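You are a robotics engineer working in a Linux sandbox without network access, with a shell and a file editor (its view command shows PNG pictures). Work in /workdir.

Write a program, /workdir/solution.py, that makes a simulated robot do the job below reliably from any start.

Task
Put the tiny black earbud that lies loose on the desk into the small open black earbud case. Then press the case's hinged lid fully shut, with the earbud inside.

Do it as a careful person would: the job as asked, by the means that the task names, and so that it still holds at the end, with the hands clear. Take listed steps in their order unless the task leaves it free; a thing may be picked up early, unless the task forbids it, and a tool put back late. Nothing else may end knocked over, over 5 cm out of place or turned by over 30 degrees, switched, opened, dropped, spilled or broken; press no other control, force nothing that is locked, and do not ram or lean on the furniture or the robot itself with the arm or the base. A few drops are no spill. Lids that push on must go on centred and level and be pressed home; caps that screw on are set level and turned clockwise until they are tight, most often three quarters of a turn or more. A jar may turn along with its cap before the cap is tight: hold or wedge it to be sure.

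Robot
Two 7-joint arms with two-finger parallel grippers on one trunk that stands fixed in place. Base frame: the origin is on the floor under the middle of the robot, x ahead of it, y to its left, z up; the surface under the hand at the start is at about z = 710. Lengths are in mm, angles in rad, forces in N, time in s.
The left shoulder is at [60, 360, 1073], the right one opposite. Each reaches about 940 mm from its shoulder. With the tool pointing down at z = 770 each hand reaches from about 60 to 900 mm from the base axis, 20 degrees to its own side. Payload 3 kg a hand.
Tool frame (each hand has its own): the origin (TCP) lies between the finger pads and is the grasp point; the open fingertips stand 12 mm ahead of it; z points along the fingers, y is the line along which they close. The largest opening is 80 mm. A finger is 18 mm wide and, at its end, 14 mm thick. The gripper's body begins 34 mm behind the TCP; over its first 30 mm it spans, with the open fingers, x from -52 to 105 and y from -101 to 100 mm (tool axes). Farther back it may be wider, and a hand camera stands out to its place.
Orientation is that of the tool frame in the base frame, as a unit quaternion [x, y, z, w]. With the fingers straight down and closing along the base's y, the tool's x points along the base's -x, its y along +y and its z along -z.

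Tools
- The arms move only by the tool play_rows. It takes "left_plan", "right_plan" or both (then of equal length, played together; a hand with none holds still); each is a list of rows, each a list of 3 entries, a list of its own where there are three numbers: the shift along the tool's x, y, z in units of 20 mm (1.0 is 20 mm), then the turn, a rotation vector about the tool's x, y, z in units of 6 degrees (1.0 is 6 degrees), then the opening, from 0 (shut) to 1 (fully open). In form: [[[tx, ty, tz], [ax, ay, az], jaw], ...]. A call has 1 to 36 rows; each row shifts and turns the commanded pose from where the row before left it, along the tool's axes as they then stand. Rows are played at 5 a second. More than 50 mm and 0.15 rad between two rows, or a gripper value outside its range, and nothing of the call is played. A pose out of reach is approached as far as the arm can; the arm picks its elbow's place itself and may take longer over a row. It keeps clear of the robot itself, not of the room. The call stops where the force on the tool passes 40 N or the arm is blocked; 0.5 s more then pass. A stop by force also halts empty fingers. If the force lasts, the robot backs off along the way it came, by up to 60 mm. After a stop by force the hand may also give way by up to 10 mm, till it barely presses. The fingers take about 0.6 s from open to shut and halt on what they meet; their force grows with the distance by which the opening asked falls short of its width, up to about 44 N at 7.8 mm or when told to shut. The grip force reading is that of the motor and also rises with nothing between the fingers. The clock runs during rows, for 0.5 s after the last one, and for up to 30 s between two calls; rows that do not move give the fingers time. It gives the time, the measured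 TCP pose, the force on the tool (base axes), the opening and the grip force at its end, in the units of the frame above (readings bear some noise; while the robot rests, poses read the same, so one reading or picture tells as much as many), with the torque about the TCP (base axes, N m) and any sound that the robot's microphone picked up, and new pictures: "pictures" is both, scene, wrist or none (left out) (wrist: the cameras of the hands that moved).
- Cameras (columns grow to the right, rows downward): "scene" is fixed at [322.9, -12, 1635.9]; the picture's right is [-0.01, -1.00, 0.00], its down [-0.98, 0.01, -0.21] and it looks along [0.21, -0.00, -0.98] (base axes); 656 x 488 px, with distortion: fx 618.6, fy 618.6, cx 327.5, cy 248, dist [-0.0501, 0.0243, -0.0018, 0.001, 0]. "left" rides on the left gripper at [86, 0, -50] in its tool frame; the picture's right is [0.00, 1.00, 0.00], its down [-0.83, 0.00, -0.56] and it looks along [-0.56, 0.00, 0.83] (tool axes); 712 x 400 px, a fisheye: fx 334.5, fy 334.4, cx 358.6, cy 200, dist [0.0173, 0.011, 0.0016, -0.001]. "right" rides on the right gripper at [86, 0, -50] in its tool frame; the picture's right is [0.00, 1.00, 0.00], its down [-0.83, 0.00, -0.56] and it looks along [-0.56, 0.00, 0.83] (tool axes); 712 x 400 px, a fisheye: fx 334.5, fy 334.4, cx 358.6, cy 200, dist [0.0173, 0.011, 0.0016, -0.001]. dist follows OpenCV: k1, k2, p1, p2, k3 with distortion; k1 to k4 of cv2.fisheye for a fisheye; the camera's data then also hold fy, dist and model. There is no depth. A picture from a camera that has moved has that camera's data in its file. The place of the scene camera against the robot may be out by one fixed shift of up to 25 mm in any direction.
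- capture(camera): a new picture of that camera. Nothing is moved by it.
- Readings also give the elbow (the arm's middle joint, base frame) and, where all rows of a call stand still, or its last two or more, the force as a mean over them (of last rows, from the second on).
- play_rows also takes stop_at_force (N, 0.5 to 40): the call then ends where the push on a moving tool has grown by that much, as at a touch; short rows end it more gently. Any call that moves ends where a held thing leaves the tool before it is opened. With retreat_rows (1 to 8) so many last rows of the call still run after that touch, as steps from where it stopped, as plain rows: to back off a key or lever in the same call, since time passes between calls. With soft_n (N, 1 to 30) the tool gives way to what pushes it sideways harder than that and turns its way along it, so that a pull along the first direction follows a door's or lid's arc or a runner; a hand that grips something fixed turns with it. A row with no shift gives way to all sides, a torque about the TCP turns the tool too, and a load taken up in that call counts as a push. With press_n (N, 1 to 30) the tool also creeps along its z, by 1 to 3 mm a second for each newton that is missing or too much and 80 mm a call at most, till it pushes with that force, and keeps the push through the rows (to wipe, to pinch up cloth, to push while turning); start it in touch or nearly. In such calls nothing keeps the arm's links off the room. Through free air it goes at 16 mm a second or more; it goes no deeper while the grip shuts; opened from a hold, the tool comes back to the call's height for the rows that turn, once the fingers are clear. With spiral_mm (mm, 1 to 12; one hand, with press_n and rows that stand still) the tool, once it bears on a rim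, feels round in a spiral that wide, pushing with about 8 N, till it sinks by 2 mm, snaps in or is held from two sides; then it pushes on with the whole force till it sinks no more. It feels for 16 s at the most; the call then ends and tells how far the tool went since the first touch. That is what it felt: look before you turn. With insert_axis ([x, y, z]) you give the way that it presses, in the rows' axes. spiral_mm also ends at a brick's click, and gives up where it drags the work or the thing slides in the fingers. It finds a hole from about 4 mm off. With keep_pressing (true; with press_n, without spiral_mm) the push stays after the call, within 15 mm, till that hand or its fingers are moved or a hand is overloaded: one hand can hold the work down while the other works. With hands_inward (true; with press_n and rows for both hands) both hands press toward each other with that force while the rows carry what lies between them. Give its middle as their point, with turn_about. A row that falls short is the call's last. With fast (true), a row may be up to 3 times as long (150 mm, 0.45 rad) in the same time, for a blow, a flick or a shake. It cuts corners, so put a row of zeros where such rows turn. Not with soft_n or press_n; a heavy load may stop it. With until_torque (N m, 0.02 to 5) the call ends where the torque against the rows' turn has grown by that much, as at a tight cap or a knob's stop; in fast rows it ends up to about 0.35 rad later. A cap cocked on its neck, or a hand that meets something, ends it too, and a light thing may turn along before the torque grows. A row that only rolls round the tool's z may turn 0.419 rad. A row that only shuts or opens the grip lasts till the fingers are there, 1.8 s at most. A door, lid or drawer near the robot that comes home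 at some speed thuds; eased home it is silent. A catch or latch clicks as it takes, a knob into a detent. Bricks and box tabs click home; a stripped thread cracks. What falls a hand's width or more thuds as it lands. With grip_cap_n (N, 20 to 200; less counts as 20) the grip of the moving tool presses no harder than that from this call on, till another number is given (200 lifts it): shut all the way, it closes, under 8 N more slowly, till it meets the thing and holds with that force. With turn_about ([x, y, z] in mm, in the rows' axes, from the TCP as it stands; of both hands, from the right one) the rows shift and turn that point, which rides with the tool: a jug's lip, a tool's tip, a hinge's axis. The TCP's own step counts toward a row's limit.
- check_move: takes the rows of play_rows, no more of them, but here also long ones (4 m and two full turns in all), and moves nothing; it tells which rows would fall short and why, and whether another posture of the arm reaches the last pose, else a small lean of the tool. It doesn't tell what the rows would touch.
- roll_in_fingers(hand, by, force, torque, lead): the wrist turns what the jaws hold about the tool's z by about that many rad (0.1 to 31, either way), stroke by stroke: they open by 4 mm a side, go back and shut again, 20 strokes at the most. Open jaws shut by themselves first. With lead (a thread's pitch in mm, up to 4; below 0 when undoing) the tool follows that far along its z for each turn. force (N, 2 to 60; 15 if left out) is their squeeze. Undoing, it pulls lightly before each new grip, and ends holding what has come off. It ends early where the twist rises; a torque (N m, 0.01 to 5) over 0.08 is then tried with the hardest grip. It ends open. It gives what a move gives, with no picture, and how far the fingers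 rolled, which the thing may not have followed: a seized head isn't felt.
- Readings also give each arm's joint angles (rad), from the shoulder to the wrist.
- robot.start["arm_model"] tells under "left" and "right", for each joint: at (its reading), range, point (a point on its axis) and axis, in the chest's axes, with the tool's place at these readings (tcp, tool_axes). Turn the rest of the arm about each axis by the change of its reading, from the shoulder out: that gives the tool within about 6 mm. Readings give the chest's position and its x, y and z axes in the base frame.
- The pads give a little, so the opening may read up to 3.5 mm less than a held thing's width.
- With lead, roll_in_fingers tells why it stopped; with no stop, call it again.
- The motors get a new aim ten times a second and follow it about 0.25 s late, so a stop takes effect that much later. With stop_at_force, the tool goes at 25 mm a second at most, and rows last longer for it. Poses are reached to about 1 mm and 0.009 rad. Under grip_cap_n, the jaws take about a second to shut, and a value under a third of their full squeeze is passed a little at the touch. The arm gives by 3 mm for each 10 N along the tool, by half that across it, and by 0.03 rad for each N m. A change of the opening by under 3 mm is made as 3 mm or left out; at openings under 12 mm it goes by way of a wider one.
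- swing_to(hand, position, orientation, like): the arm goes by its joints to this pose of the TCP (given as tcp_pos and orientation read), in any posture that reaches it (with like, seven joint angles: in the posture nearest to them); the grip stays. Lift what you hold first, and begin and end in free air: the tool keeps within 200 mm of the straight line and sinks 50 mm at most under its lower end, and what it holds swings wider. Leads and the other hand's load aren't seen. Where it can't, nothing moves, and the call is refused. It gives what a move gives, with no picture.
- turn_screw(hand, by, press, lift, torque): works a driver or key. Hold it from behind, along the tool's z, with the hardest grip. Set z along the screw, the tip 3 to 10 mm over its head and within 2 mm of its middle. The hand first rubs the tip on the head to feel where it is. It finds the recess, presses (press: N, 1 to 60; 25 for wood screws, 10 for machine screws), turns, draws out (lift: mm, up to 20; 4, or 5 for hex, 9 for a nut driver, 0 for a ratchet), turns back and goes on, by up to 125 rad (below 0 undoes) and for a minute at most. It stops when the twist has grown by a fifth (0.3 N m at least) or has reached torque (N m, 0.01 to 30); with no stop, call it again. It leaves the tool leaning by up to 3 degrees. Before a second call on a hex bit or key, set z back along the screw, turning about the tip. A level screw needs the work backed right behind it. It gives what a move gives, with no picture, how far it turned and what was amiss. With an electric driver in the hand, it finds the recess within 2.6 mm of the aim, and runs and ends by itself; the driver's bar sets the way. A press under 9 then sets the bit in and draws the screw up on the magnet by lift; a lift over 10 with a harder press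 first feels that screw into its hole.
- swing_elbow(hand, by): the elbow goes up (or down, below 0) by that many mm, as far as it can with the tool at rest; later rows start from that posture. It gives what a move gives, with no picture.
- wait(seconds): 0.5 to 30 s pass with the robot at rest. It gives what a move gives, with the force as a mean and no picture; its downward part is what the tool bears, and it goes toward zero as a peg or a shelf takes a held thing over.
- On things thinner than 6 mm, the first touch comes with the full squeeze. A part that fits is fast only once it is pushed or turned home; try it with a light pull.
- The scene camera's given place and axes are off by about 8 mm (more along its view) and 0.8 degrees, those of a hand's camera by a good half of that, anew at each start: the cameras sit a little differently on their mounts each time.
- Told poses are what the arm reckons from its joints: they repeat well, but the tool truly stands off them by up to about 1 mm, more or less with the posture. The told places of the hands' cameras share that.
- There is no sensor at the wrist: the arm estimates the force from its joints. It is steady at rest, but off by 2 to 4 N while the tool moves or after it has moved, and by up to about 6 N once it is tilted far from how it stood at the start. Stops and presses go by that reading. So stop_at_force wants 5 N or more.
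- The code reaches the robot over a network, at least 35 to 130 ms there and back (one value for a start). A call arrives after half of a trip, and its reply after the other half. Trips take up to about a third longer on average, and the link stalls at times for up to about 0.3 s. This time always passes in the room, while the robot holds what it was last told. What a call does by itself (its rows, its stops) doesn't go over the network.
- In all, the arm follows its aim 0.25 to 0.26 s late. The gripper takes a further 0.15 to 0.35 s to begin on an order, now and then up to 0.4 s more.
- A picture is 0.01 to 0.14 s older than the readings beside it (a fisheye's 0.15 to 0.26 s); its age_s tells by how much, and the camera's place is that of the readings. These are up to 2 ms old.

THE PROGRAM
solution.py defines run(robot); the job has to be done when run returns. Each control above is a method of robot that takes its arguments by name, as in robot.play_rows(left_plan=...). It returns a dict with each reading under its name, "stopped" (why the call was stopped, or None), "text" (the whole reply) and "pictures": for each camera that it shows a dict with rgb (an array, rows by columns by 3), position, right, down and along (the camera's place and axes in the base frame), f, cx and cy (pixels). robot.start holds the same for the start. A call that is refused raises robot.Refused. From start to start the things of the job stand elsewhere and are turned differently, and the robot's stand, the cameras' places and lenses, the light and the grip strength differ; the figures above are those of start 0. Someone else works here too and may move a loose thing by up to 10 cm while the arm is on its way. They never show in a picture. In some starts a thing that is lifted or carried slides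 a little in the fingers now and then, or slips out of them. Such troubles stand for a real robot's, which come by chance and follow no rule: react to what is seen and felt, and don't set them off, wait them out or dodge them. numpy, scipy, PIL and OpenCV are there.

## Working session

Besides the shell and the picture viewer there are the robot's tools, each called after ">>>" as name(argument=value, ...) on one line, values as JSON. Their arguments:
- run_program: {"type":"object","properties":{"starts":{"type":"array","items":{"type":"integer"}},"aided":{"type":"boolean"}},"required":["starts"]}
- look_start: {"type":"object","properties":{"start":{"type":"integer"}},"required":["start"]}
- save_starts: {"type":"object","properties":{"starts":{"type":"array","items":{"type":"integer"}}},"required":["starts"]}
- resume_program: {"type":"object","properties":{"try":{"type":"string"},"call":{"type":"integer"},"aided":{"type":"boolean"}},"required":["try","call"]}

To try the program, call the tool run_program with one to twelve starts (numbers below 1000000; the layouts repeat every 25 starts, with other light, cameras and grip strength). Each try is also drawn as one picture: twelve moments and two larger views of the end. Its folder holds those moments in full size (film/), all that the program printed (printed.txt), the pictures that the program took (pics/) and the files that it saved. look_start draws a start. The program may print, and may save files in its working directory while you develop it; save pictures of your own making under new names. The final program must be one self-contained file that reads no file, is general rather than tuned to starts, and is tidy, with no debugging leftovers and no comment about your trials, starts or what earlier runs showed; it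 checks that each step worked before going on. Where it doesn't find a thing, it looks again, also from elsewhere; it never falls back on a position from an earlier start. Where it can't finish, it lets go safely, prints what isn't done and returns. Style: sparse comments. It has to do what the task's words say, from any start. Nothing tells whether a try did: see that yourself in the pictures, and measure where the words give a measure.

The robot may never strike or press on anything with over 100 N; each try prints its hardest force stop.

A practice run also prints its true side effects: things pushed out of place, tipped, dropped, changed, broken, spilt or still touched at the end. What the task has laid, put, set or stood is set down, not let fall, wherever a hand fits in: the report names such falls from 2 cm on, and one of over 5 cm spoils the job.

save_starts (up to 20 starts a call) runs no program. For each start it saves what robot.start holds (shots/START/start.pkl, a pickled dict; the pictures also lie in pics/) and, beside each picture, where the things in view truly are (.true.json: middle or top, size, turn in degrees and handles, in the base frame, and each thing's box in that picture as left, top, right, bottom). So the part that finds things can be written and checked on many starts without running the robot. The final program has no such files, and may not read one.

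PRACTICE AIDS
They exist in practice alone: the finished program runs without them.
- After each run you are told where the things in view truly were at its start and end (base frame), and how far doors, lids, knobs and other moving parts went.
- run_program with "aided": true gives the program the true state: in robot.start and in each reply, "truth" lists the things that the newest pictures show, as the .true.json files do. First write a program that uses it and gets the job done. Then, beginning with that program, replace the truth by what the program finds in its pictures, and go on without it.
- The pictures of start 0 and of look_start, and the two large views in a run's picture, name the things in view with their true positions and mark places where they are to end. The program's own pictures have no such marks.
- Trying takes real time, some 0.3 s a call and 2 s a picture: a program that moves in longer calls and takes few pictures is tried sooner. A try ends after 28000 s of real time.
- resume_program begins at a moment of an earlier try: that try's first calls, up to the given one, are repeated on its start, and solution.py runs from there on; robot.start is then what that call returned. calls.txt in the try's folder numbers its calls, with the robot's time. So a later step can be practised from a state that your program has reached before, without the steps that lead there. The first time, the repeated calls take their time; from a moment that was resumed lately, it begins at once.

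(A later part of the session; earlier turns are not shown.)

>>> run_program(starts=[445,400,404,406,407,408,410,411,416,422,423,424])

```text
start 445: the program ran to its end; ended at 162 s after 65 calls; force stops 0; side effects: none; picture: runs/045_start445/film.png
truly, at the start (base frame, mm): earbud middle [456.0, 52.0, 716.0], turned 159.0 degrees; earbud case middle [498.0, 127.0, 720.0], turned 175.0 degrees; earbud case lid middle [496.0, 100.0, 747.0], turned to 100.0 degrees (shut 0.0, open 100.0); microphone mute button middle [571.0, 190.0, 893.0], slid to -0.0 (shut 0.0, open 2.0); microphone middle [564.0, 174.0, 860.0], turned to -0.0 degrees (shut -10.0, open 45.0); microphone arm middle [585.0, 296.0, 813.0], turned to 0.0 degrees (shut -50.0, open 15.0); microphone forearm middle [656.0, 290.0, 884.0], turned to -0.0 degrees (shut -40.0, open 60.0); brown phone middle [807.0, -109.0, 828.0], turned 1.0 degrees; headset middle [650.0, 435.0, 801.0], turned -90.0 degrees; small monitor middle [828.0, -368.0, 846.0], turned to -0.0 degrees (shut 0.0, open 20.0); esc key middle [651.0, -244.0, 734.0], slid to -0.0 (shut 0.0, open 3.0); tick key middle [632.0, -244.0, 733.0], slid to -0.0 (shut 0.0, open 3.0); function one key middle [651.0, -263.0, 734.0], slid to -0.0 (shut 0.0, open 3.0); one key middle [632.0, -263.0, 733.0], slid to -0.0 (shut 0.0, open 3.0); tab key middle [613.0, -248.0, 732.0], slid to -0.0 (shut 0.0, open 3.0); function two key middle [651.0, -282.0, 734.0], slid to -0.0 (shut 0.0, open 3.0)
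truly, at the end (base frame, mm): earbud middle [478.0, 101.0, 720.0], turned -178.0 degrees; earbud case middle [489.0, 97.0, 720.0], turned -173.0 degrees; earbud case lid middle [489.0, 97.0, 736.0], turned to -0.0 degrees (shut 0.0, open 100.0); microphone arm middle [585.0, 296.0, 813.0], turned to 0.0 degrees (shut -50.0, open 15.0); microphone mute button middle [571.0, 190.0, 893.0], slid to -0.0 (shut 0.0, open 2.0); microphone forearm middle [656.0, 290.0, 884.0], turned to -0.0 degrees (shut -40.0, open 60.0); aluminium wrist rest middle [493.0, -390.0, 722.0], turned -90.0 degrees; microphone middle [564.0, 174.0, 860.0], turned to -0.0 degrees (shut -10.0, open 45.0); right alt key middle [556.0, -434.0, 729.0], slid to -0.0 (shut 0.0, open 3.0); fn key middle [556.0, -453.0, 729.0], slid to -0.0 (shut 0.0, open 3.0); right ctrl key middle [556.0, -472.0, 729.0], slid to -0.0 (shut 0.0, open 3.0); left key middle [556.0, -491.0, 729.0], slid to -0.0 (shut 0.0, open 3.0); down key middle [556.0, -510.0, 729.0], slid to -0.0 (shut 0.0, open 3.0); space key middle [556.0, -365.0, 729.0], slid to -0.0 (shut 0.0, open 3.0); dot key middle [575.0, -438.0, 730.0], slid to -0.0 (shut 0.0, open 3.0); slash key middle [575.0, -457.0, 730.0], slid to -0.0 (shut 0.0, open 3.0)
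truly, parts that move: earbud case lid turns from 0 (shut) to 100 (open) degrees: 100 at the start, -0 to 100 on the way, -0 at the end; microphone mute button slides from 0 (shut) to 2 (open) mm: -0 at the start, -0 to -0 on the way, -0 at the end; microphone turns from -10 (shut) to 45 (open) degrees: -0 at the start, -0 to -0 on the way, -0 at the end; microphone arm turns from -50 (shut) to 15 (open) degrees: 0 at the start, 0 to 0 on the way, 0 at the end; microphone forearm turns from -40 (shut) to 60 (open) degrees: -0 at the start, -0 to -0 on the way, -0 at the end; small monitor turns from 0 (shut) to 20 (open) degrees: -0 at the start, -0 to -0 on the way, -0 at the end; esc key slides from 0 (shut) to 3 (open) mm: -0 at the start, -0 to -0 on the way, -0 at the end; tick key slides from 0 (shut) to 3 (open) mm: -0 at the start, -0 to -0 on the way, -0 at the end
Done: the earbud is in the case and the lid is shut.

start 400: the program ran to its end; ended at 122 s after 55 calls; force stops 0; side effects: none; picture: runs/045_start400/film.png
truly, at the start (base frame, mm): earbud middle [641.0, -9.0, 716.0], turned -13.0 degrees; earbud case middle [559.0, -15.0, 720.0], turned 133.0 degrees; earbud case lid middle [539.0, -34.0, 747.0], turned to 100.0 degrees (shut 0.0, open 100.0); microphone forearm middle [656.0, 240.0, 884.0], turned to -0.0 degrees (shut -40.0, open 60.0); microphone mute button middle [571.0, 140.0, 893.0], slid to -0.0 (shut 0.0, open 2.0); microphone arm middle [585.0, 246.0, 813.0], turned to 0.0 degrees (shut -50.0, open 15.0); microphone middle [564.0, 124.0, 860.0], turned to -0.0 degrees (shut -10.0, open 45.0); headset middle [650.0, 385.0, 801.0], turned -90.0 degrees; left ctrl key middle [556.0, -296.0, 729.0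], slid to -0.0 (shut 0.0, open 3.0); left shift key middle [575.0, -305.0, 730.0], slid to -0.0 (shut 0.0, open 3.0); caps key middle [594.0, -301.0, 731.0], slid to -0.0 (shut 0.0, open 3.0); sys key middle [556.0, -320.0, 729.0], slid to -0.0 (shut 0.0, open 3.0); tab key middle [613.0, -298.0, 732.0], slid to -0.0 (shut 0.0, open 3.0); tick key middle [632.0, -294.0, 733.0], slid to -0.0 (shut 0.0, open 3.0); a key middle [594.0, -327.0, 731.0], slid to -0.0 (shut 0.0, open 3.0); z key middle [575.0, -336.0, 730.0], slid to -0.0 (shut 0.0, open 3.0)
truly, at the end (base frame, mm): earbud middle [551.0, -24.0, 720.0], turned 46.0 degrees; earbud case middle [555.0, -20.0, 720.0], turned 128.0 degrees; earbud case lid middle [555.0, -20.0, 736.0], turned to -0.0 degrees (shut 0.0, open 100.0); aluminium wrist rest middle [493.0, -440.0, 722.0], turned -90.0 degrees; microphone arm middle [585.0, 246.0, 813.0], turned to 0.0 degrees (shut -50.0, open 15.0); microphone forearm middle [656.0, 240.0, 884.0], turned to -0.0 degrees (shut -40.0, open 60.0); space key middle [556.0, -415.0, 729.0], slid to -0.0 (shut 0.0, open 3.0); right alt key middle [556.0, -484.0, 729.0], slid to -0.0 (shut 0.0, open 3.0); fn key middle [556.0, -503.0, 729.0], slid to -0.0 (shut 0.0, open 3.0); n key middle [575.0, -431.0, 730.0], slid to -0.0 (shut 0.0, open 3.0); m key middle [575.0, -450.0, 730.0], slid to -0.0 (shut 0.0, open 3.0); microphone mute button middle [571.0, 140.0, 893.0], slid to -0.0 (shut 0.0, open 2.0); right ctrl key middle [556.0, -522.0, 729.0], slid to -0.0 (shut 0.0, open 3.0); b key middle [575.0, -412.0, 730.0], slid to -0.0 (shut 0.0, open 3.0); comma key middle [575.0, -469.0, 730.0], slid to -0.0 (shut 0.0, open 3.0); v key middle [575.0, -393.0, 730.0],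 slid to -0.0 (shut 0.0, open 3.0)
truly, parts that move: earbud case lid turns from 0 (shut) to 100 (open) degrees: 100 at the start, -0 to 100 on the way, -0 at the end; microphone forearm turns from -40 (shut) to 60 (open) degrees: -0 at the start, -0 to -0 on the way, -0 at the end; microphone mute button slides from 0 (shut) to 2 (open) mm: -0 at the start, -0 to -0 on the way, -0 at the end; microphone arm turns from -50 (shut) to 15 (open) degrees: 0 at the start, 0 to 0 on the way, 0 at the end; microphone turns from -10 (shut) to 45 (open) degrees: -0 at the start, -0 to -0 on the way, -0 at the end; left ctrl key slides from 0 (shut) to 3 (open) mm: -0 at the start, -0 to -0 on the way, -0 at the end; left shift key slides from 0 (shut) to 3 (open) mm: -0 at the start, -0 to -0 on the way, -0 at the end; caps key slides from 0 (shut) to 3 (open) mm: -0 at the start, -0 to -0 on the way, -0 at the end
Done: the earbud is in the case and the lid is shut.

start 404: the program ran to its end; ended at 188 s after 81 calls; force stops 0; side effects: none; picture: runs/045_start404/film.png
truly, at the start (base frame, mm): earbud middle [644.0, -54.0, 716.0], turned 143.0 degrees; earbud case middle [554.0, -12.0, 720.0], turned 176.0 degrees; earbud case lid middle [552.0, -39.0, 747.0], turned to 100.0 degrees (shut 0.0, open 100.0); microphone forearm middle [706.0, 190.0, 884.0], turned to -0.0 degrees (shut -40.0, open 60.0); microphone mute button middle [621.0, 90.0, 893.0], slid to -0.0 (shut 0.0, open 2.0); microphone arm middle [635.0, 196.0, 813.0], turned to 0.0 degrees (shut -50.0, open 15.0); microphone middle [614.0, 74.0, 860.0], turned to -0.0 degrees (shut -10.0, open 45.0); left ctrl key middle [606.0, -346.0, 729.0], slid to -0.0 (shut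 0.0, open 3.0); headset middle [700.0, 335.0, 801.0], turned -90.0 degrees; sys key middle [606.0, -370.0, 729.0], slid to -0.0 (shut 0.0, open 3.0); left shift key middle [625.0, -356.0, 730.0], slid to -0.0 (shut 0.0, open 3.0); caps key middle [644.0, -351.0, 731.0], slid to -0.0 (shut 0.0, open 3.0); left alt key middle [606.0, -393.0, 729.0], slid to -0.0 (shut 0.0, open 3.0); tab key middle [663.0, -348.0, 732.0], slid to -0.0 (shut 0.0, open 3.0); z key middle [625.0, -386.0, 730.0], slid to -0.0 (shut 0.0, open 3.0); a key middle [644.0, -377.0, 731.0], slid to -0.0 (shut 0.0, open 3.0)
truly, at the end (base frame, mm): earbud case middle [537.0, -38.0, 720.0], turned 176.0 degrees; earbud case lid middle [537.0, -38.0, 736.0], turned to -0.0 degrees (shut 0.0, open 100.0); aluminium wrist rest middle [543.0, -490.0, 722.0], turned -90.0 degrees; space key middle [606.0, -465.0, 729.0], slid to -0.0 (shut 0.0, open 3.0); left alt key middle [606.0, -393.0, 729.0], slid to -0.0 (shut 0.0, open 3.0); sys key middle [606.0, -370.0, 729.0], slid to -0.0 (shut 0.0, open 3.0); v key middle [625.0, -443.0, 730.0], slid to -0.0 (shut 0.0, open 3.0); c key middle [625.0, -424.0, 730.0], slid to -0.0 (shut 0.0, open 3.0); b key middle [625.0, -462.0, 730.0], slid to -0.0 (shut 0.0, open 3.0); left ctrl key middle [606.0, -346.0, 729.0], slid to -0.0 (shut 0.0, open 3.0); right alt key middle [606.0, -534.0, 729.0], slid to -0.0 (shut 0.0, open 3.0); x key middle [625.0, -405.0, 730.0], slid to -0.0 (shut 0.0, open 3.0); n key middle [625.0, -481.0, 730.0], slid to -0.0 (shut 0.0, open 3.0); z key middle [625.0, -386.0, 730.0], slid to -0.0 (shut 0.0, open 3.0); m key middle [625.0, -500.0, 730.0], slid to -0.0 (shut 0.0, open 3.0); fn key middle [606.0, -553.0, 729.0],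 slid to -0.0 (shut 0.0, open 3.0)
truly, parts that move: earbud case lid turns from 0 (shut) to 100 (open) degrees: 100 at the start, -0 to 100 on the way, -0 at the end; microphone forearm turns from -40 (shut) to 60 (open) degrees: -0 at the start, -0 to -0 on the way, -0 at the end; microphone mute button slides from 0 (shut) to 2 (open) mm: -0 at the start, -0 to -0 on the way, -0 at the end; microphone arm turns from -50 (shut) to 15 (open) degrees: 0 at the start, 0 to 0 on the way, 0 at the end; microphone turns from -10 (shut) to 45 (open) degrees: -0 at the start, -0 to -0 on the way, -0 at the end; left ctrl key slides from 0 (shut) to 3 (open) mm: -0 at the start, -0 to -0 on the way, -0 at the end; sys key slides from 0 (shut) to 3 (open) mm: -0 at the start, -0 to -0 on the way, -0 at the end; left shift key slides from 0 (shut) to 3 (open) mm: -0 at the start, -0 to -0 on the way, -0 at the end
Trying again: the finger did not meet the lid.
Done: the earbud is in the case and the lid is shut.

start 406: the program ran to its end; ended at 157 s after 74 calls; force stops 0; side effects: none; picture: runs/045_start406/film.png
truly, at the start (base frame, mm): earbud middle [524.0, 9.0, 716.0], turned 24.0 degrees; earbud case middle [476.0, 72.0, 720.0], turned 16.0 degrees; earbud case lid middle [469.0, 98.0, 747.0], turned to 100.0 degrees (shut 0.0, open 100.0); microphone forearm middle [656.0, 290.0, 884.0], turned to -0.0 degrees (shut -40.0, open 60.0); microphone arm middle [585.0, 296.0, 813.0], turned to 0.0 degrees (shut -50.0, open 15.0); microphone mute button middle [571.0, 191.0, 893.0], slid to -0.0 (shut 0.0, open 2.0); microphone middle [564.0, 174.0, 860.0], turned to -0.0 degrees (shut -10.0, open 45.0); headset middle [650.0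, 435.0, 801.0], turned -90.0 degrees; tick key middle [632.0, -243.0, 733.0], slid to -0.0 (shut 0.0, open 3.0); tab key middle [613.0, -248.0, 732.0], slid to -0.0 (shut 0.0, open 3.0); esc key middle [651.0, -243.0, 734.0], slid to -0.0 (shut 0.0, open 3.0); one key middle [632.0, -262.0, 733.0], slid to -0.0 (shut 0.0, open 3.0); caps key middle [594.0, -251.0, 731.0], slid to -0.0 (shut 0.0, open 3.0); function one key middle [651.0, -262.0, 734.0], slid to -0.0 (shut 0.0, open 3.0); q key middle [613.0, -272.0, 732.0], slid to -0.0 (shut 0.0, open 3.0); brown phone middle [807.0, -109.0, 828.0], turned 1.0 degrees
truly, at the end (base frame, mm): earbud middle [469.0, 91.0, 720.0], turned 17.0 degrees; earbud case middle [472.0, 84.0, 720.0], turned 17.0 degrees; earbud case lid middle [472.0, 84.0, 736.0], turned to -0.0 degrees (shut 0.0, open 100.0); microphone arm middle [585.0, 296.0, 813.0], turned to 0.0 degrees (shut -50.0, open 15.0); microphone mute button middle [571.0, 191.0, 893.0], slid to -0.0 (shut 0.0, open 2.0); microphone forearm middle [656.0, 290.0, 884.0], turned to -0.0 degrees (shut -40.0, open 60.0); aluminium wrist rest middle [493.0, -390.0, 722.0], turned -90.0 degrees; microphone middle [564.0, 174.0, 860.0], turned to -0.0 degrees (shut -10.0, open 45.0); right alt key middle [556.0, -433.0, 729.0], slid to -0.0 (shut 0.0, open 3.0); fn key middle [556.0, -452.0, 729.0], slid to -0.0 (shut 0.0, open 3.0); right ctrl key middle [556.0, -471.0, 729.0], slid to -0.0 (shut 0.0, open 3.0); left key middle [556.0, -490.0, 729.0], slid to -0.0 (shut 0.0, open 3.0); down key middle [556.0, -509.0, 729.0], slid to -0.0 (shut 0.0, open 3.0); space key middle [556.0, -365.0, 729.0], slid to -0.0 (shut 0.0, open 3.0); dot key middle [575.0, -438.0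, 730.0], slid to -0.0 (shut 0.0, open 3.0); slash key middle [575.0, -457.0, 730.0], slid to -0.0 (shut 0.0, open 3.0)
truly, parts that move: earbud case lid turns from 0 (shut) to 100 (open) degrees: 100 at the start, -0 to 100 on the way, -0 at the end; microphone forearm turns from -40 (shut) to 60 (open) degrees: -0 at the start, -0 to -0 on the way, -0 at the end; microphone arm turns from -50 (shut) to 15 (open) degrees: 0 at the start, 0 to 0 on the way, 0 at the end; microphone mute button slides from 0 (shut) to 2 (open) mm: -0 at the start, -0 to -0 on the way, -0 at the end; microphone turns from -10 (shut) to 45 (open) degrees: -0 at the start, -0 to -0 on the way, -0 at the end; tick key slides from 0 (shut) to 3 (open) mm: -0 at the start, -0 to -0 on the way, -0 at the end; tab key slides from 0 (shut) to 3 (open) mm: -0 at the start, -0 to -0 on the way, -0 at the end; esc key slides from 0 (shut) to 3 (open) mm: -0 at the start, -0 to -0 on the way, -0 at the end
Done: the earbud is in the case and the lid is shut.

start 407: the program ran to its end; ended at 161 s after 56 calls; force stops 0; side effects: none; picture: runs/045_start407/film.png
truly, at the start (base frame, mm): earbud middle [683.0, 115.0, 716.0], turned -28.0 degrees; earbud case middle [608.0, 5.0, 720.0], turned -132.0 degrees; earbud case lid middle [628.0, -14.0, 747.0], turned to 100.0 degrees (shut 0.0, open 100.0); microphone mute button middle [571.0, 191.0, 893.0], slid to -0.0 (shut 0.0, open 2.0); microphone middle [564.0, 174.0, 860.0], turned to -0.0 degrees (shut -10.0, open 45.0); microphone arm middle [585.0, 296.0, 813.0], turned to 0.0 degrees (shut -50.0, open 15.0); microphone forearm middle [656.0, 290.0, 884.0], turned to -0.0 degrees (shut -40.0, open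 60.0); brown phone middle [807.0, -109.0, 828.0], turned 1.0 degrees; esc key middle [651.0, -243.0, 734.0], slid to -0.0 (shut 0.0, open 3.0); tick key middle [632.0, -243.0, 733.0], slid to -0.0 (shut 0.0, open 3.0); tab key middle [613.0, -248.0, 732.0], slid to -0.0 (shut 0.0, open 3.0); function one key middle [651.0, -262.0, 734.0], slid to -0.0 (shut 0.0, open 3.0); one key middle [632.0, -262.0, 733.0], slid to -0.0 (shut 0.0, open 3.0); caps key middle [594.0, -251.0, 731.0], slid to -0.0 (shut 0.0, open 3.0); q key middle [613.0, -272.0, 732.0], slid to -0.0 (shut 0.0, open 3.0); function two key middle [651.0, -281.0, 734.0], slid to -0.0 (shut 0.0, open 3.0)
truly, at the end (base frame, mm): earbud case middle [609.0, 3.0, 720.0], turned -132.0 degrees; earbud case lid middle [609.0, 3.0, 736.0], turned to -0.0 degrees (shut 0.0, open 100.0); microphone arm middle [585.0, 296.0, 813.0], turned to 0.0 degrees (shut -50.0, open 15.0); microphone mute button middle [571.0, 191.0, 893.0], slid to -0.0 (shut 0.0, open 2.0); microphone forearm middle [656.0, 290.0, 884.0], turned to -0.0 degrees (shut -40.0, open 60.0); aluminium wrist rest middle [493.0, -390.0, 722.0], turned -90.0 degrees; microphone middle [564.0, 174.0, 860.0], turned to -0.0 degrees (shut -10.0, open 45.0); right alt key middle [556.0, -433.0, 729.0], slid to -0.0 (shut 0.0, open 3.0); fn key middle [556.0, -452.0, 729.0], slid to -0.0 (shut 0.0, open 3.0); right ctrl key middle [556.0, -471.0, 729.0], slid to -0.0 (shut 0.0, open 3.0); left key middle [556.0, -490.0, 729.0], slid to -0.0 (shut 0.0, open 3.0); down key middle [556.0, -509.0, 729.0], slid to -0.0 (shut 0.0, open 3.0); space key middle [556.0, -365.0, 729.0], slid to -0.0 (shut 0.0, open 3.0); dot key middle [575.0, -438.0,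 730.0], slid to -0.0 (shut 0.0, open 3.0); slash key middle [575.0, -457.0, 730.0], slid to -0.0 (shut 0.0, open 3.0); comma key middle [575.0, -419.0, 730.0], slid to -0.0 (shut 0.0, open 3.0)
truly, parts that move: earbud case lid turns from 0 (shut) to 100 (open) degrees: 100 at the start, -0 to 100 on the way, -0 at the end; microphone mute button slides from 0 (shut) to 2 (open) mm: -0 at the start, -0 to -0 on the way, -0 at the end; microphone turns from -10 (shut) to 45 (open) degrees: -0 at the start, -0 to -0 on the way, -0 at the end; microphone arm turns from -50 (shut) to 15 (open) degrees: 0 at the start, 0 to 0 on the way, 0 at the end; microphone forearm turns from -40 (shut) to 60 (open) degrees: -0 at the start, -0 to -0 on the way, -0 at the end; esc key slides from 0 (shut) to 3 (open) mm: -0 at the start, -0 to -0 on the way, -0 at the end; tick key slides from 0 (shut) to 3 (open) mm: -0 at the start, -0 to -0 on the way, -0 at the end; tab key slides from 0 (shut) to 3 (open) mm: -0 at the start, -0 to -0 on the way, -0 at the end
Done: the earbud is in the case and the lid is shut.

start 408: the program ran to its end; ended at 222 s after 94 calls; force stops 0; side effects: none; picture: runs/045_start408/film.png
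truly, at the start (base frame, mm): earbud middle [696.0, -9.0, 716.0], turned -33.0 degrees; earbud case middle [595.0, 70.0, 720.0], turned 139.0 degrees; earbud case lid middle [577.0, 49.0, 747.0], turned to 100.0 degrees (shut 0.0, open 100.0); microphone mute button middle [621.0, 140.0, 893.0], slid to -0.0 (shut 0.0, open 2.0); microphone middle [614.0, 124.0, 860.0], turned to -0.0 degrees (shut -10.0, open 45.0); microphone forearm middle [706.0, 240.0, 884.0], turned to -0.0 degrees (shut -40.0, open 60.0); microphone arm middle [635.0, 246.0, 813.0], turned to 0.0 degrees (shut -50.0, open 15.0); headset middle [700.0, 385.0, 801.0], turned -90.0 degrees; left ctrl key middle [606.0, -296.0, 729.0], slid to -0.0 (shut 0.0, open 3.0); left shift key middle [625.0, -306.0, 730.0], slid to -0.0 (shut 0.0, open 3.0); sys key middle [606.0, -320.0, 729.0], slid to -0.0 (shut 0.0, open 3.0); caps key middle [644.0, -301.0, 731.0], slid to -0.0 (shut 0.0, open 3.0); tab key middle [663.0, -298.0, 732.0], slid to -0.0 (shut 0.0, open 3.0); tick key middle [682.0, -294.0, 733.0], slid to -0.0 (shut 0.0, open 3.0); left alt key middle [606.0, -343.0, 729.0], slid to -0.0 (shut 0.0, open 3.0); z key middle [625.0, -336.0, 730.0], slid to -0.0 (shut 0.0, open 3.0)
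truly, at the end (base frame, mm): earbud case middle [621.0, 44.0, 720.0], turned 117.0 degrees; earbud case lid middle [621.0, 44.0, 736.0], turned to 0.0 degrees (shut 0.0, open 100.0); aluminium wrist rest middle [543.0, -440.0, 722.0], turned -90.0 degrees; microphone arm middle [635.0, 246.0, 813.0], turned to 0.0 degrees (shut -50.0, open 15.0); space key middle [606.0, -415.0, 729.0], slid to -0.0 (shut 0.0, open 3.0); right alt key middle [606.0, -484.0, 729.0], slid to -0.0 (shut 0.0, open 3.0); fn key middle [606.0, -503.0, 729.0], slid to -0.0 (shut 0.0, open 3.0); right ctrl key middle [606.0, -522.0, 729.0], slid to -0.0 (shut 0.0, open 3.0); microphone mute button middle [621.0, 140.0, 893.0], slid to -0.0 (shut 0.0, open 2.0); microphone forearm middle [706.0, 240.0, 884.0], turned to -0.0 degrees (shut -40.0, open 60.0); n key middle [625.0, -431.0, 730.0], slid to -0.0 (shut 0.0, open 3.0); m key middle [625.0, -450.0, 730.0], slid to -0.0 (shut 0.0, open 3.0); b key middle [625.0, -412.0, 730.0], slid to -0.0 (shut 0.0, open 3.0); comma key middle [625.0, -469.0, 730.0], slid to -0.0 (shut 0.0, open 3.0); left alt key middle [606.0, -343.0, 729.0], slid to -0.0 (shut 0.0, open 3.0); v key middle [625.0, -393.0, 730.0], slid to -0.0 (shut 0.0, open 3.0)
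truly, parts that move: earbud case lid turns from 0 (shut) to 100 (open) degrees: 100 at the start, -0 to 100 on the way, 0 at the end; microphone mute button slides from 0 (shut) to 2 (open) mm: -0 at the start, -0 to -0 on the way, -0 at the end; microphone turns from -10 (shut) to 45 (open) degrees: -0 at the start, -0 to -0 on the way, -0 at the end; microphone forearm turns from -40 (shut) to 60 (open) degrees: -0 at the start, -0 to -0 on the way, -0 at the end; microphone arm turns from -50 (shut) to 15 (open) degrees: 0 at the start, 0 to 0 on the way, 0 at the end; left ctrl key slides from 0 (shut) to 3 (open) mm: -0 at the start, -0 to -0 on the way, -0 at the end; left shift key slides from 0 (shut) to 3 (open) mm: -0 at the start, -0 to -0 on the way, -0 at the end; sys key slides from 0 (shut) to 3 (open) mm: -0 at the start, -0 to -0 on the way, -0 at the end
Trying again: the finger did not meet the lid.
Done: the earbud is in the case and the lid is shut.

start 410: the program ran to its end; ended at 127 s after 59 calls; force stops 0; side effects: none; picture: runs/045_start410/film.png
truly, at the start (base frame, mm): earbud middle [515.0, -61.0, 716.0], turned -140.0 degrees; earbud case middle [425.0, 32.0, 720.0], turned -34.0 degrees; earbud case lid middle [440.0, 54.0, 747.0], turned to 100.0 degrees (shut 0.0, open 100.0); microphone forearm middle [606.0, 240.0, 884.0], turned to -0.0 degrees (shut -40.0, open 60.0); microphone arm middle [535.0, 246.0, 813.0], turned to 0.0 degrees (shut -50.0, open 15.0); microphone mute button middle [521.0, 140.0, 893.0], slid to -0.0 (shut 0.0, open 2.0); brown phone middle [757.0, -159.0, 828.0], turned 1.0 degrees; microphone middle [514.0, 124.0, 860.0], turned to -0.0 degrees (shut -10.0,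 open 45.0); headset middle [600.0, 385.0, 801.0], turned -90.0 degrees; esc key middle [601.0, -294.0, 734.0], slid to -0.0 (shut 0.0, open 3.0); tick key middle [582.0, -294.0, 733.0], slid to -0.0 (shut 0.0, open 3.0); steel tumbler middle [711.0, 6.0, 796.0], turned -90.0 degrees; function one key middle [601.0, -313.0, 734.0], slid to -0.0 (shut 0.0, open 3.0); tab key middle [563.0, -298.0, 732.0], slid to -0.0 (shut 0.0, open 3.0); one key middle [582.0, -313.0, 733.0], slid to -0.0 (shut 0.0, open 3.0); function two key middle [601.0, -332.0, 734.0], slid to -0.0 (shut 0.0, open 3.0)
truly, at the end (base frame, mm): earbud case middle [430.0, 40.0, 720.0], turned -38.0 degrees; earbud case lid middle [430.0, 40.0, 736.0], turned to -0.0 degrees (shut 0.0, open 100.0); microphone forearm middle [606.0, 240.0, 884.0], turned to -0.0 degrees (shut -40.0, open 60.0); microphone arm middle [535.0, 246.0, 813.0], turned to 0.0 degrees (shut -50.0, open 15.0); aluminium wrist rest middle [443.0, -440.0, 722.0], turned -90.0 degrees; space key middle [506.0, -415.0, 729.0], slid to -0.0 (shut 0.0, open 3.0); right alt key middle [506.0, -484.0, 729.0], slid to -0.0 (shut 0.0, open 3.0); headset middle [600.0, 385.0, 801.0], turned -90.0 degrees; fn key middle [506.0, -503.0, 729.0], slid to -0.0 (shut 0.0, open 3.0); n key middle [525.0, -431.0, 730.0], slid to -0.0 (shut 0.0, open 3.0); m key middle [525.0, -450.0, 730.0], slid to -0.0 (shut 0.0, open 3.0); microphone mute button middle [521.0, 140.0, 893.0], slid to -0.0 (shut 0.0, open 2.0); b key middle [525.0, -412.0, 730.0], slid to -0.0 (shut 0.0, open 3.0); comma key middle [525.0, -469.0, 730.0], slid to -0.0 (shut 0.0, open 3.0); v key middle [525.0, -393.0, 730.0], slid to -0.0 (shut 0.0, open 3.0); dot key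 middle [525.0, -488.0, 730.0], slid to -0.0 (shut 0.0, open 3.0)
truly, parts that move: earbud case lid turns from 0 (shut) to 100 (open) degrees: 100 at the start, -0 to 100 on the way, -0 at the end; microphone forearm turns from -40 (shut) to 60 (open) degrees: -0 at the start, -0 to -0 on the way, -0 at the end; microphone arm turns from -50 (shut) to 15 (open) degrees: 0 at the start, 0 to 0 on the way, 0 at the end; microphone mute button slides from 0 (shut) to 2 (open) mm: -0 at the start, -0 to -0 on the way, -0 at the end; microphone turns from -10 (shut) to 45 (open) degrees: -0 at the start, -0 to -0 on the way, -0 at the end; esc key slides from 0 (shut) to 3 (open) mm: -0 at the start, -0 to -0 on the way, -0 at the end; tick key slides from 0 (shut) to 3 (open) mm: -0 at the start, -0 to -0 on the way, -0 at the end; function one key slides from 0 (shut) to 3 (open) mm: -0 at the start, -0 to -0 on the way, -0 at the end
Done: the earbud is in the case and the lid is shut.

start 411: the program ran to its end; ended at 212 s after 77 calls; force stops 0; side effects: none; picture: runs/045_start411/film.png
truly, at the start (base frame, mm): earbud middle [605.0, -28.0, 716.0], turned -177.0 degrees; earbud case middle [525.0, 127.0, 720.0], turned -171.0 degrees; earbud case lid middle [529.0, 100.0, 747.0], turned to 100.0 degrees (shut 0.0, open 100.0); microphone forearm middle [656.0, 240.0, 884.0], turned to -0.0 degrees (shut -40.0, open 60.0); microphone arm middle [585.0, 246.0, 813.0], turned to 0.0 degrees (shut -50.0, open 15.0); headset middle [650.0, 385.0, 801.0], turned -90.0 degrees; microphone mute button middle [571.0, 141.0, 893.0], slid to -0.0 (shut 0.0, open 2.0); microphone middle [564.0, 124.0, 860.0], turned to -0.0 degrees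 (shut -10.0, open 45.0); brown phone middle [807.0, -159.0, 828.0], turned 1.0 degrees; steel tumbler middle [761.0, 6.0, 796.0], turned -90.0 degrees; tick key middle [632.0, -293.0, 733.0], slid to -0.0 (shut 0.0, open 3.0); tab key middle [613.0, -298.0, 732.0], slid to -0.0 (shut 0.0, open 3.0); left ctrl key middle [556.0, -296.0, 729.0], slid to -0.0 (shut 0.0, open 3.0); caps key middle [594.0, -301.0, 731.0], slid to -0.0 (shut 0.0, open 3.0); esc key middle [651.0, -293.0, 734.0], slid to -0.0 (shut 0.0, open 3.0); left shift key middle [575.0, -305.0, 730.0], slid to -0.0 (shut 0.0, open 3.0)
truly, at the end (base frame, mm): earbud middle [490.0, 123.0, 720.0], turned 115.0 degrees; earbud case middle [490.0, 127.0, 720.0], turned -154.0 degrees; earbud case lid middle [490.0, 127.0, 736.0], turned to -0.0 degrees (shut 0.0, open 100.0); aluminium wrist rest middle [493.0, -440.0, 722.0], turned -90.0 degrees; microphone arm middle [585.0, 246.0, 813.0], turned to 0.0 degrees (shut -50.0, open 15.0); microphone forearm middle [656.0, 240.0, 884.0], turned to -0.0 degrees (shut -40.0, open 60.0); space key middle [556.0, -415.0, 729.0], slid to -0.0 (shut 0.0, open 3.0); right alt key middle [556.0, -483.0, 729.0], slid to -0.0 (shut 0.0, open 3.0); fn key middle [556.0, -502.0, 729.0], slid to -0.0 (shut 0.0, open 3.0); m key middle [575.0, -450.0, 730.0], slid to -0.0 (shut 0.0, open 3.0); n key middle [575.0, -431.0, 730.0], slid to -0.0 (shut 0.0, open 3.0); microphone mute button middle [571.0, 141.0, 893.0], slid to -0.0 (shut 0.0, open 2.0); right ctrl key middle [556.0, -521.0, 729.0], slid to -0.0 (shut 0.0, open 3.0); comma key middle [575.0, -469.0, 730.0], slid to -0.0 (shut 0.0, open 3.0); b key middle [575.0, -412.0, 730.0], slid to -0.0 (shut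 0.0, open 3.0); dot key middle [575.0, -488.0, 730.0], slid to -0.0 (shut 0.0, open 3.0)
truly, parts that move: earbud case lid turns from 0 (shut) to 100 (open) degrees: 100 at the start, -0 to 100 on the way, -0 at the end; microphone forearm turns from -40 (shut) to 60 (open) degrees: -0 at the start, -0 to -0 on the way, -0 at the end; microphone arm turns from -50 (shut) to 15 (open) degrees: 0 at the start, 0 to 0 on the way, 0 at the end; microphone mute button slides from 0 (shut) to 2 (open) mm: -0 at the start, -0 to -0 on the way, -0 at the end; microphone turns from -10 (shut) to 45 (open) degrees: -0 at the start, -0 to -0 on the way, -0 at the end; tick key slides from 0 (shut) to 3 (open) mm: -0 at the start, -0 to -0 on the way, -0 at the end; tab key slides from 0 (shut) to 3 (open) mm: -0 at the start, -0 to -0 on the way, -0 at the end; left ctrl key slides from 0 (shut) to 3 (open) mm: -0 at the start, -0 to -0 on the way, -0 at the end
Done: the earbud is in the case and the lid is shut.

start 416: the program ran to its end; ended at 376 s after 215 calls; force stops 0; side effects: earbud case was pushed out of place; picture: runs/045_start416/film.png
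truly, at the start (base frame, mm): earbud middle [690.0, -16.0, 716.0], turned 174.0 degrees; earbud case middle [628.0, 112.0, 720.0], turned -113.0 degrees; earbud case lid middle [653.0, 101.0, 747.0], turned to 100.0 degrees (shut 0.0, open 100.0); microphone mute button middle [671.0, 140.0, 893.0], slid to -0.0 (shut 0.0, open 2.0); microphone arm middle [685.0, 246.0, 813.0], turned to 0.0 degrees (shut -50.0, open 15.0); microphone middle [664.0, 124.0, 860.0], turned to -0.0 degrees (shut -10.0, open 45.0); microphone forearm middle [756.0, 240.0, 884.0], turned to -0.0 degrees (shut -40.0, open 60.0); left ctrl key middle [656.0, -296.0, 729.0], slid to -0.0 (shut 0.0, open 3.0); sys key middle [656.0, -320.0, 729.0], slid to -0.0 (shut 0.0, open 3.0); left shift key middle [675.0, -306.0, 730.0], slid to -0.0 (shut 0.0, open 3.0); caps key middle [694.0, -301.0, 731.0], slid to -0.0 (shut 0.0, open 3.0); left alt key middle [656.0, -344.0, 729.0], slid to -0.0 (shut 0.0, open 3.0); z key middle [675.0, -336.0, 730.0], slid to -0.0 (shut 0.0, open 3.0); tab key middle [713.0, -298.0, 732.0], slid to -0.0 (shut 0.0, open 3.0); a key middle [694.0, -327.0, 731.0], slid to -0.0 (shut 0.0, open 3.0); tick key middle [732.0, -294.0, 733.0], slid to -0.0 (shut 0.0, open 3.0)
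truly, at the end (base frame, mm): earbud middle [674.0, -52.0, 716.0], turned 90.0 degrees; earbud case middle [599.0, 30.0, 720.0], turned -111.0 degrees; earbud case lid middle [625.0, 20.0, 747.0], turned to 100.0 degrees (shut 0.0, open 100.0); aluminium wrist rest middle [593.0, -440.0, 722.0], turned -90.0 degrees; space key middle [656.0, -415.0, 729.0], slid to -0.0 (shut 0.0, open 3.0); microphone arm middle [685.0, 246.0, 813.0], turned to 0.0 degrees (shut -50.0, open 15.0); right alt key middle [656.0, -484.0, 729.0], slid to -0.0 (shut 0.0, open 3.0); fn key middle [656.0, -503.0, 729.0], slid to -0.0 (shut 0.0, open 3.0); right ctrl key middle [656.0, -522.0, 729.0], slid to -0.0 (shut 0.0, open 3.0)
truly, parts that move: earbud case lid turns from 0 (shut) to 100 (open) degrees: 100 at the start, 100 to 100 on the way, 100 at the end; microphone mute button slides from 0 (shut) to 2 (open) mm: -0 at the start, -0 to -0 on the way, -0 at the end; microphone arm turns from -50 (shut) to 15 (open) degrees: 0 at the start, 0 to 0 on the way, 0 at the end; microphone turns from -10 (shut) to 45 (open) degrees: -0 at the start, -0 to -0 on the way, -0 at the end; microphone forearm turns from -40 (shut) to 60 (open) degrees: -0 at the start, -0 to -0 on the way, -0 at the end; left ctrl key slides from 0 (shut) to 3 (open) mm: -0 at the start, -0 to -0 on the way, -0 at the end; sys key slides from 0 (shut) to 3 (open) mm: -0 at the start, -0 to -0 on the way, -0 at the end; left shift key slides from 0 (shut) to 3 (open) mm: -0 at the start, -0 to -0 on the way, -0 at the end
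d; the commanded pose now lies on the row's line, as far along as the tool got.
Trying again: the arm stopped: stopped in row 3 (right hand): the force on the tool changed by as much as was asked; the commanded pose now lies on the row's line, as far along as the tool got.
Trying again: the arm stopped: stopped in row 3 (right hand): the force on the tool changed by as much as was asked; the commanded pose now lies on the row's line, as far along as the tool got.
Trying again: the arm stopped: stopped in row 3 (right hand): the force on the tool changed by as much as was asked; the commanded pose now lies on the row's line, as far along as the tool got.
Trying again: the arm stopped: stopped in row 3 (right hand): the force on the tool changed by as much as was asked; the commanded pose now lies on the row's line, as far along as the tool got.
Trying again: the arm stopped: stopped in row 3 (right hand): the force on the tool changed by as much as was asked; the commanded pose now lies on the row's line, as far along as the tool got.
Trying again: the arm stopped: stopped in row 3 (right hand): the force on the tool changed by as much as was asked; the commanded pose now lies on the row's line, as far along as the tool got.
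Trying again: the arm stopped: stopped in row 4 (right hand): the force on the tool changed by as much as was asked; the commanded pose now lies on the row's line, as far along as the tool got.
Trying again: the arm stopped: stopped in row 4 (right hand): the force on the tool changed by as much as was asked; the commanded pose now lies on the row's line, as far along as the tool got.
Trying again: the arm stopped: stopped in row 3 (right hand): the force on the tool changed by as much as was asked; the commanded pose now lies on the row's line, as far along as the tool got.
Trying again: the arm stopped: stopped in row 4 (right hand): the force on the tool changed by as much as was asked; the commanded pose now lies on the row's line, as far along as the tool got.
Trying again: the arm stopped: stopped in row 3 (right hand): the force on the tool changed by as much as was asked; the commanded pose now lies on the row's line, as far along as the tool got.
Trying again: the arm stopped: stopped in row 3 (right hand): the force on the tool changed by as much as was asked; the commanded pose now lies on the row's line, as far along as the tool got.
Not done: the earbud is not in the case; the lid is not shut; the case is out of its place.

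start 422: the program ran to its end; ended at 259 s after 94 calls; force stops 0; side effects: none; picture: runs/045_start422/film.png
truly, at the start (base frame, mm): earbud middle [625.0, 5.0, 716.0], turned -54.0 degrees; earbud case middle [470.0, 111.0, 720.0], turned -79.0 degrees; earbud case lid middle [497.0, 116.0, 747.0], turned to 100.0 degrees (shut 0.0, open 100.0); microphone forearm middle [606.0, 290.0, 884.0], turned to -0.0 degrees (shut -40.0, open 60.0); brown phone middle [757.0, -109.0, 828.0], turned 1.0 degrees; small monitor middle [778.0, -368.0, 846.0], turned to -0.0 degrees (shut 0.0, open 20.0); microphone mute button middle [521.0, 190.0, 893.0], slid to -0.0 (shut 0.0, open 2.0); microphone arm middle [535.0, 296.0, 813.0], turned to 0.0 degrees (shut -50.0, open 15.0); esc key middle [601.0, -244.0, 734.0], slid to -0.0 (shut 0.0, open 3.0); function one key middle [601.0, -263.0, 734.0], slid to -0.0 (shut 0.0, open 3.0); tick key middle [582.0, -244.0, 733.0], slid to -0.0 (shut 0.0, open 3.0); function two key middle [601.0, -282.0, 734.0], slid to -0.0 (shut 0.0, open 3.0); one key middle [582.0, -263.0, 733.0], slid to -0.0 (shut 0.0, open 3.0); function three key middle [601.0, -301.0, 734.0], slid to -0.0 (shut 0.0, open 3.0); two key middle [582.0, -282.0, 733.0], slid to -0.0 (shut 0.0, open 3.0); tab key middle [563.0, -248.0, 732.0], slid to -0.0 (shut 0.0, open 3.0)
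truly, at the end (base frame, mm): earbud case middle [447.0, 83.0, 720.0], turned -80.0 degrees; earbud case lid middle [447.0, 83.0, 736.0], turned to 0.1 degrees (shut 0.0, open 100.0); microphone forearm middle [606.0, 290.0, 884.0], turned to -0.0 degrees (shut -40.0, open 60.0); microphone arm middle [535.0, 296.0, 813.0], turned to 0.0 degrees (shut -50.0, open 15.0); microphone mute button middle [521.0, 190.0, 893.0], slid to -0.0 (shut 0.0, open 2.0); aluminium wrist rest middle [443.0, -390.0, 722.0], turned -90.0 degrees; microphone middle [514.0, 174.0, 860.0], turned to -0.0 degrees (shut -10.0, open 45.0); right alt key middle [506.0, -434.0, 729.0], slid to -0.0 (shut 0.0, open 3.0); headset middle [600.0, 435.0, 801.0], turned -90.0 degrees; fn key middle [506.0, -453.0, 729.0], slid to -0.0 (shut 0.0, open 3.0); right ctrl key middle [506.0, -472.0, 729.0], slid to -0.0 (shut 0.0, open 3.0); left key middle [506.0, -491.0, 729.0], slid to -0.0 (shut 0.0, open 3.0); dot key middle [525.0, -438.0, 730.0], slid to -0.0 (shut 0.0, open 3.0); slash key middle [525.0, -457.0, 730.0], slid to -0.0 (shut 0.0, open 3.0); comma key middle [525.0, -419.0, 730.0], slid to -0.0 (shut 0.0, open 3.0); down key middle [506.0, -510.0, 729.0], slid to -0.0 (shut 0.0, open 3.0)
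truly, parts that move: earbud case lid turns from 0 (shut) to 100 (open) degrees: 100 at the start, -0 to 100 on the way, 0.1 at the end; microphone forearm turns from -40 (shut) to 60 (open) degrees: -0 at the start, -0 to -0 on the way, -0 at the end; small monitor turns from 0 (shut) to 20 (open) degrees: -0 at the start, -0 to -0 on the way, -0 at the end; microphone mute button slides from 0 (shut) to 2 (open) mm: -0 at the start, -0 to -0 on the way, -0 at the end; microphone arm turns from -50 (shut) to 15 (open) degrees: 0 at the start, 0 to 0 on the way, 0 at the end; esc key slides from 0 (shut) to 3 (open) mm: -0 at the start, -0 to -0 on the way, -0 at the end; function one key slides from 0 (shut) to 3 (open) mm: -0 at the start, -0 to -0 on the way, -0 at the end; tick key slides from 0 (shut) to 3 (open) mm: -0 at the start, -0 to -0 on the way, -0 at the end
Trying again: the case is not seen where it was.
Done: the earbud is in the case and the lid is shut.

start 423: the program ran to its end; ended at 134 s after 58 calls; force stops 0; side effects: none; picture: runs/045_start423/film.png
truly, at the start (base frame, mm): earbud middle [582.0, 105.0, 716.0], turned -162.0 degrees; earbud case middle [503.0, 17.0, 720.0], turned -82.0 degrees; earbud case lid middle [530.0, 21.0, 747.0], turned to 100.0 degrees (shut 0.0, open 100.0); microphone mute button middle [571.0, 140.0, 893.0], slid to -0.0 (shut 0.0, open 2.0); microphone arm middle [585.0, 246.0, 813.0], turned to 0.0 degrees (shut -50.0, open 15.0); microphone middle [564.0, 124.0, 860.0], turned to -0.0 degrees (shut -10.0, open 45.0); brown phone middle [807.0, -159.0, 828.0], turned 1.0 degrees; microphone forearm middle [656.0, 240.0, 884.0], turned to -0.0 degrees (shut -40.0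, open 60.0); esc key middle [651.0, -294.0, 734.0], slid to -0.0 (shut 0.0, open 3.0); tick key middle [632.0, -294.0, 733.0], slid to -0.0 (shut 0.0, open 3.0); tab key middle [613.0, -298.0, 732.0], slid to -0.0 (shut 0.0, open 3.0); function one key middle [651.0, -313.0, 734.0], slid to -0.0 (shut 0.0, open 3.0); one key middle [632.0, -313.0, 733.0], slid to -0.0 (shut 0.0, open 3.0); caps key middle [594.0, -301.0, 731.0], slid to -0.0 (shut 0.0, open 3.0); q key middle [613.0, -322.0, 732.0], slid to -0.0 (shut 0.0, open 3.0); function two key middle [651.0, -332.0, 734.0], slid to -0.0 (shut 0.0, open 3.0)
truly, at the end (base frame, mm): earbud middle [527.0, 19.0, 720.0], turned 26.0 degrees; earbud case middle [521.0, 17.0, 720.0], turned -64.0 degrees; earbud case lid middle [521.0, 17.0, 736.0], turned to -0.0 degrees (shut 0.0, open 100.0); aluminium wrist rest middle [493.0, -440.0, 722.0], turned -90.0 degrees; microphone arm middle [585.0, 246.0, 813.0], turned to 0.0 degrees (shut -50.0, open 15.0); microphone forearm middle [656.0, 240.0, 884.0], turned to -0.0 degrees (shut -40.0, open 60.0); space key middle [556.0, -415.0, 729.0], slid to -0.0 (shut 0.0, open 3.0); right alt key middle [556.0, -484.0, 729.0], slid to -0.0 (shut 0.0, open 3.0); fn key middle [556.0, -503.0, 729.0], slid to -0.0 (shut 0.0, open 3.0); microphone mute button middle [571.0, 140.0, 893.0], slid to -0.0 (shut 0.0, open 2.0); n key middle [575.0, -431.0, 730.0], slid to -0.0 (shut 0.0, open 3.0); m key middle [575.0, -450.0, 730.0], slid to -0.0 (shut 0.0, open 3.0); right ctrl key middle [556.0, -522.0, 729.0], slid to -0.0 (shut 0.0, open 3.0); b key middle [575.0, -412.0, 730.0], slid to -0.0 (shut 0.0, open 3.0); comma key middle [575.0, -469.0, 730.0], slid to -0.0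 (shut 0.0, open 3.0); v key middle [575.0, -393.0, 730.0], slid to -0.0 (shut 0.0, open 3.0)
truly, parts that move: earbud case lid turns from 0 (shut) to 100 (open) degrees: 100 at the start, -0 to 100 on the way, -0 at the end; microphone mute button slides from 0 (shut) to 2 (open) mm: -0 at the start, -0 to -0 on the way, -0 at the end; microphone arm turns from -50 (shut) to 15 (open) degrees: 0 at the start, 0 to 0 on the way, 0 at the end; microphone turns from -10 (shut) to 45 (open) degrees: -0 at the start, -0 to -0 on the way, -0 at the end; microphone forearm turns from -40 (shut) to 60 (open) degrees: -0 at the start, -0 to -0 on the way, -0 at the end; esc key slides from 0 (shut) to 3 (open) mm: -0 at the start, -0 to -0 on the way, -0 at the end; tick key slides from 0 (shut) to 3 (open) mm: -0 at the start, -0 to -0 on the way, -0 at the end; tab key slides from 0 (shut) to 3 (open) mm: -0 at the start, -0 to -0 on the way, -0 at the end
Done: the earbud is in the case and the lid is shut.

start 424: the program ran to its end; ended at 120 s after 55 calls; force stops 0; side effects: none; picture: runs/045_start424/film.png
truly, at the start (base frame, mm): earbud middle [576.0, -40.0, 716.0], turned -55.0 degrees; earbud case middle [505.0, -117.0, 720.0], turned -12.0 degrees; earbud case lid middle [511.0, -90.0, 747.0], turned to 100.0 degrees (shut 0.0, open 100.0); microphone mute button middle [571.0, 90.0, 893.0], slid to -0.0 (shut 0.0, open 2.0); microphone middle [564.0, 74.0, 860.0], turned to -0.0 degrees (shut -10.0, open 45.0); microphone forearm middle [656.0, 190.0, 884.0], turned to -0.0 degrees (shut -40.0, open 60.0); microphone arm middle [585.0, 196.0, 813.0], turned to 0.0 degrees (shut -50.0, open 15.0); left ctrl key middle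 [556.0, -346.0, 729.0], slid to -0.0 (shut 0.0, open 3.0); left shift key middle [575.0, -355.0, 730.0], slid to -0.0 (shut 0.0, open 3.0); sys key middle [556.0, -370.0, 729.0], slid to -0.0 (shut 0.0, open 3.0); caps key middle [594.0, -351.0, 731.0], slid to -0.0 (shut 0.0, open 3.0); tab key middle [613.0, -348.0, 732.0], slid to -0.0 (shut 0.0, open 3.0); a key middle [594.0, -377.0, 731.0], slid to -0.0 (shut 0.0, open 3.0); z key middle [575.0, -386.0, 730.0], slid to -0.0 (shut 0.0, open 3.0); left alt key middle [556.0, -393.0, 729.0], slid to -0.0 (shut 0.0, open 3.0); q key middle [613.0, -372.0, 732.0], slid to -0.0 (shut 0.0, open 3.0)
truly, at the end (base frame, mm): earbud middle [509.0, -100.0, 720.0], turned -18.0 degrees; earbud case middle [507.0, -107.0, 720.0], turned -18.0 degrees; earbud case lid middle [507.0, -107.0, 736.0], turned to -0.0 degrees (shut 0.0, open 100.0); aluminium wrist rest middle [493.0, -490.0, 722.0], turned -90.0 degrees; space key middle [556.0, -465.0, 729.0], slid to -0.0 (shut 0.0, open 3.0); left alt key middle [556.0, -394.0, 729.0], slid to -0.0 (shut 0.0, open 3.0); sys key middle [556.0, -370.0, 729.0], slid to -0.0 (shut 0.0, open 3.0); v key middle [575.0, -443.0, 730.0], slid to -0.0 (shut 0.0, open 3.0); c key middle [575.0, -424.0, 730.0], slid to -0.0 (shut 0.0, open 3.0); b key middle [575.0, -462.0, 730.0], slid to -0.0 (shut 0.0, open 3.0); x key middle [575.0, -405.0, 730.0], slid to -0.0 (shut 0.0, open 3.0); n key middle [575.0, -481.0, 730.0], slid to -0.0 (shut 0.0, open 3.0); right alt key middle [556.0, -534.0, 729.0], slid to -0.0 (shut 0.0, open 3.0); left ctrl key middle [556.0, -346.0, 729.0], slid to -0.0 (shut 0.0, open 3.0); z key middle [575.0, -386.0, 730.0], slid to -0.0 (shut 0.0, open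 3.0); m key middle [575.0, -500.0, 730.0], slid to -0.0 (shut 0.0, open 3.0)
truly, parts that move: earbud case lid turns from 0 (shut) to 100 (open) degrees: 100 at the start, -0 to 100 on the way, -0 at the end; microphone mute button slides from 0 (shut) to 2 (open) mm: -0 at the start, -0 to -0 on the way, -0 at the end; microphone turns from -10 (shut) to 45 (open) degrees: -0 at the start, -0 to -0 on the way, -0 at the end; microphone forearm turns from -40 (shut) to 60 (open) degrees: -0 at the start, -0 to -0 on the way, -0 at the end; microphone arm turns from -50 (shut) to 15 (open) degrees: 0 at the start, 0 to 0 on the way, 0 at the end; left ctrl key slides from 0 (shut) to 3 (open) mm: -0 at the start, -0 to -0 on the way, -0 at the end; left shift key slides from 0 (shut) to 3 (open) mm: -0 at the start, -0 to -0 on the way, -0 at the end; sys key slides from 0 (shut) to 3 (open) mm: -0 at the start, -0 to -0 on the way, -0 at the end
Done: the earbud is in the case and the lid is shut.
```

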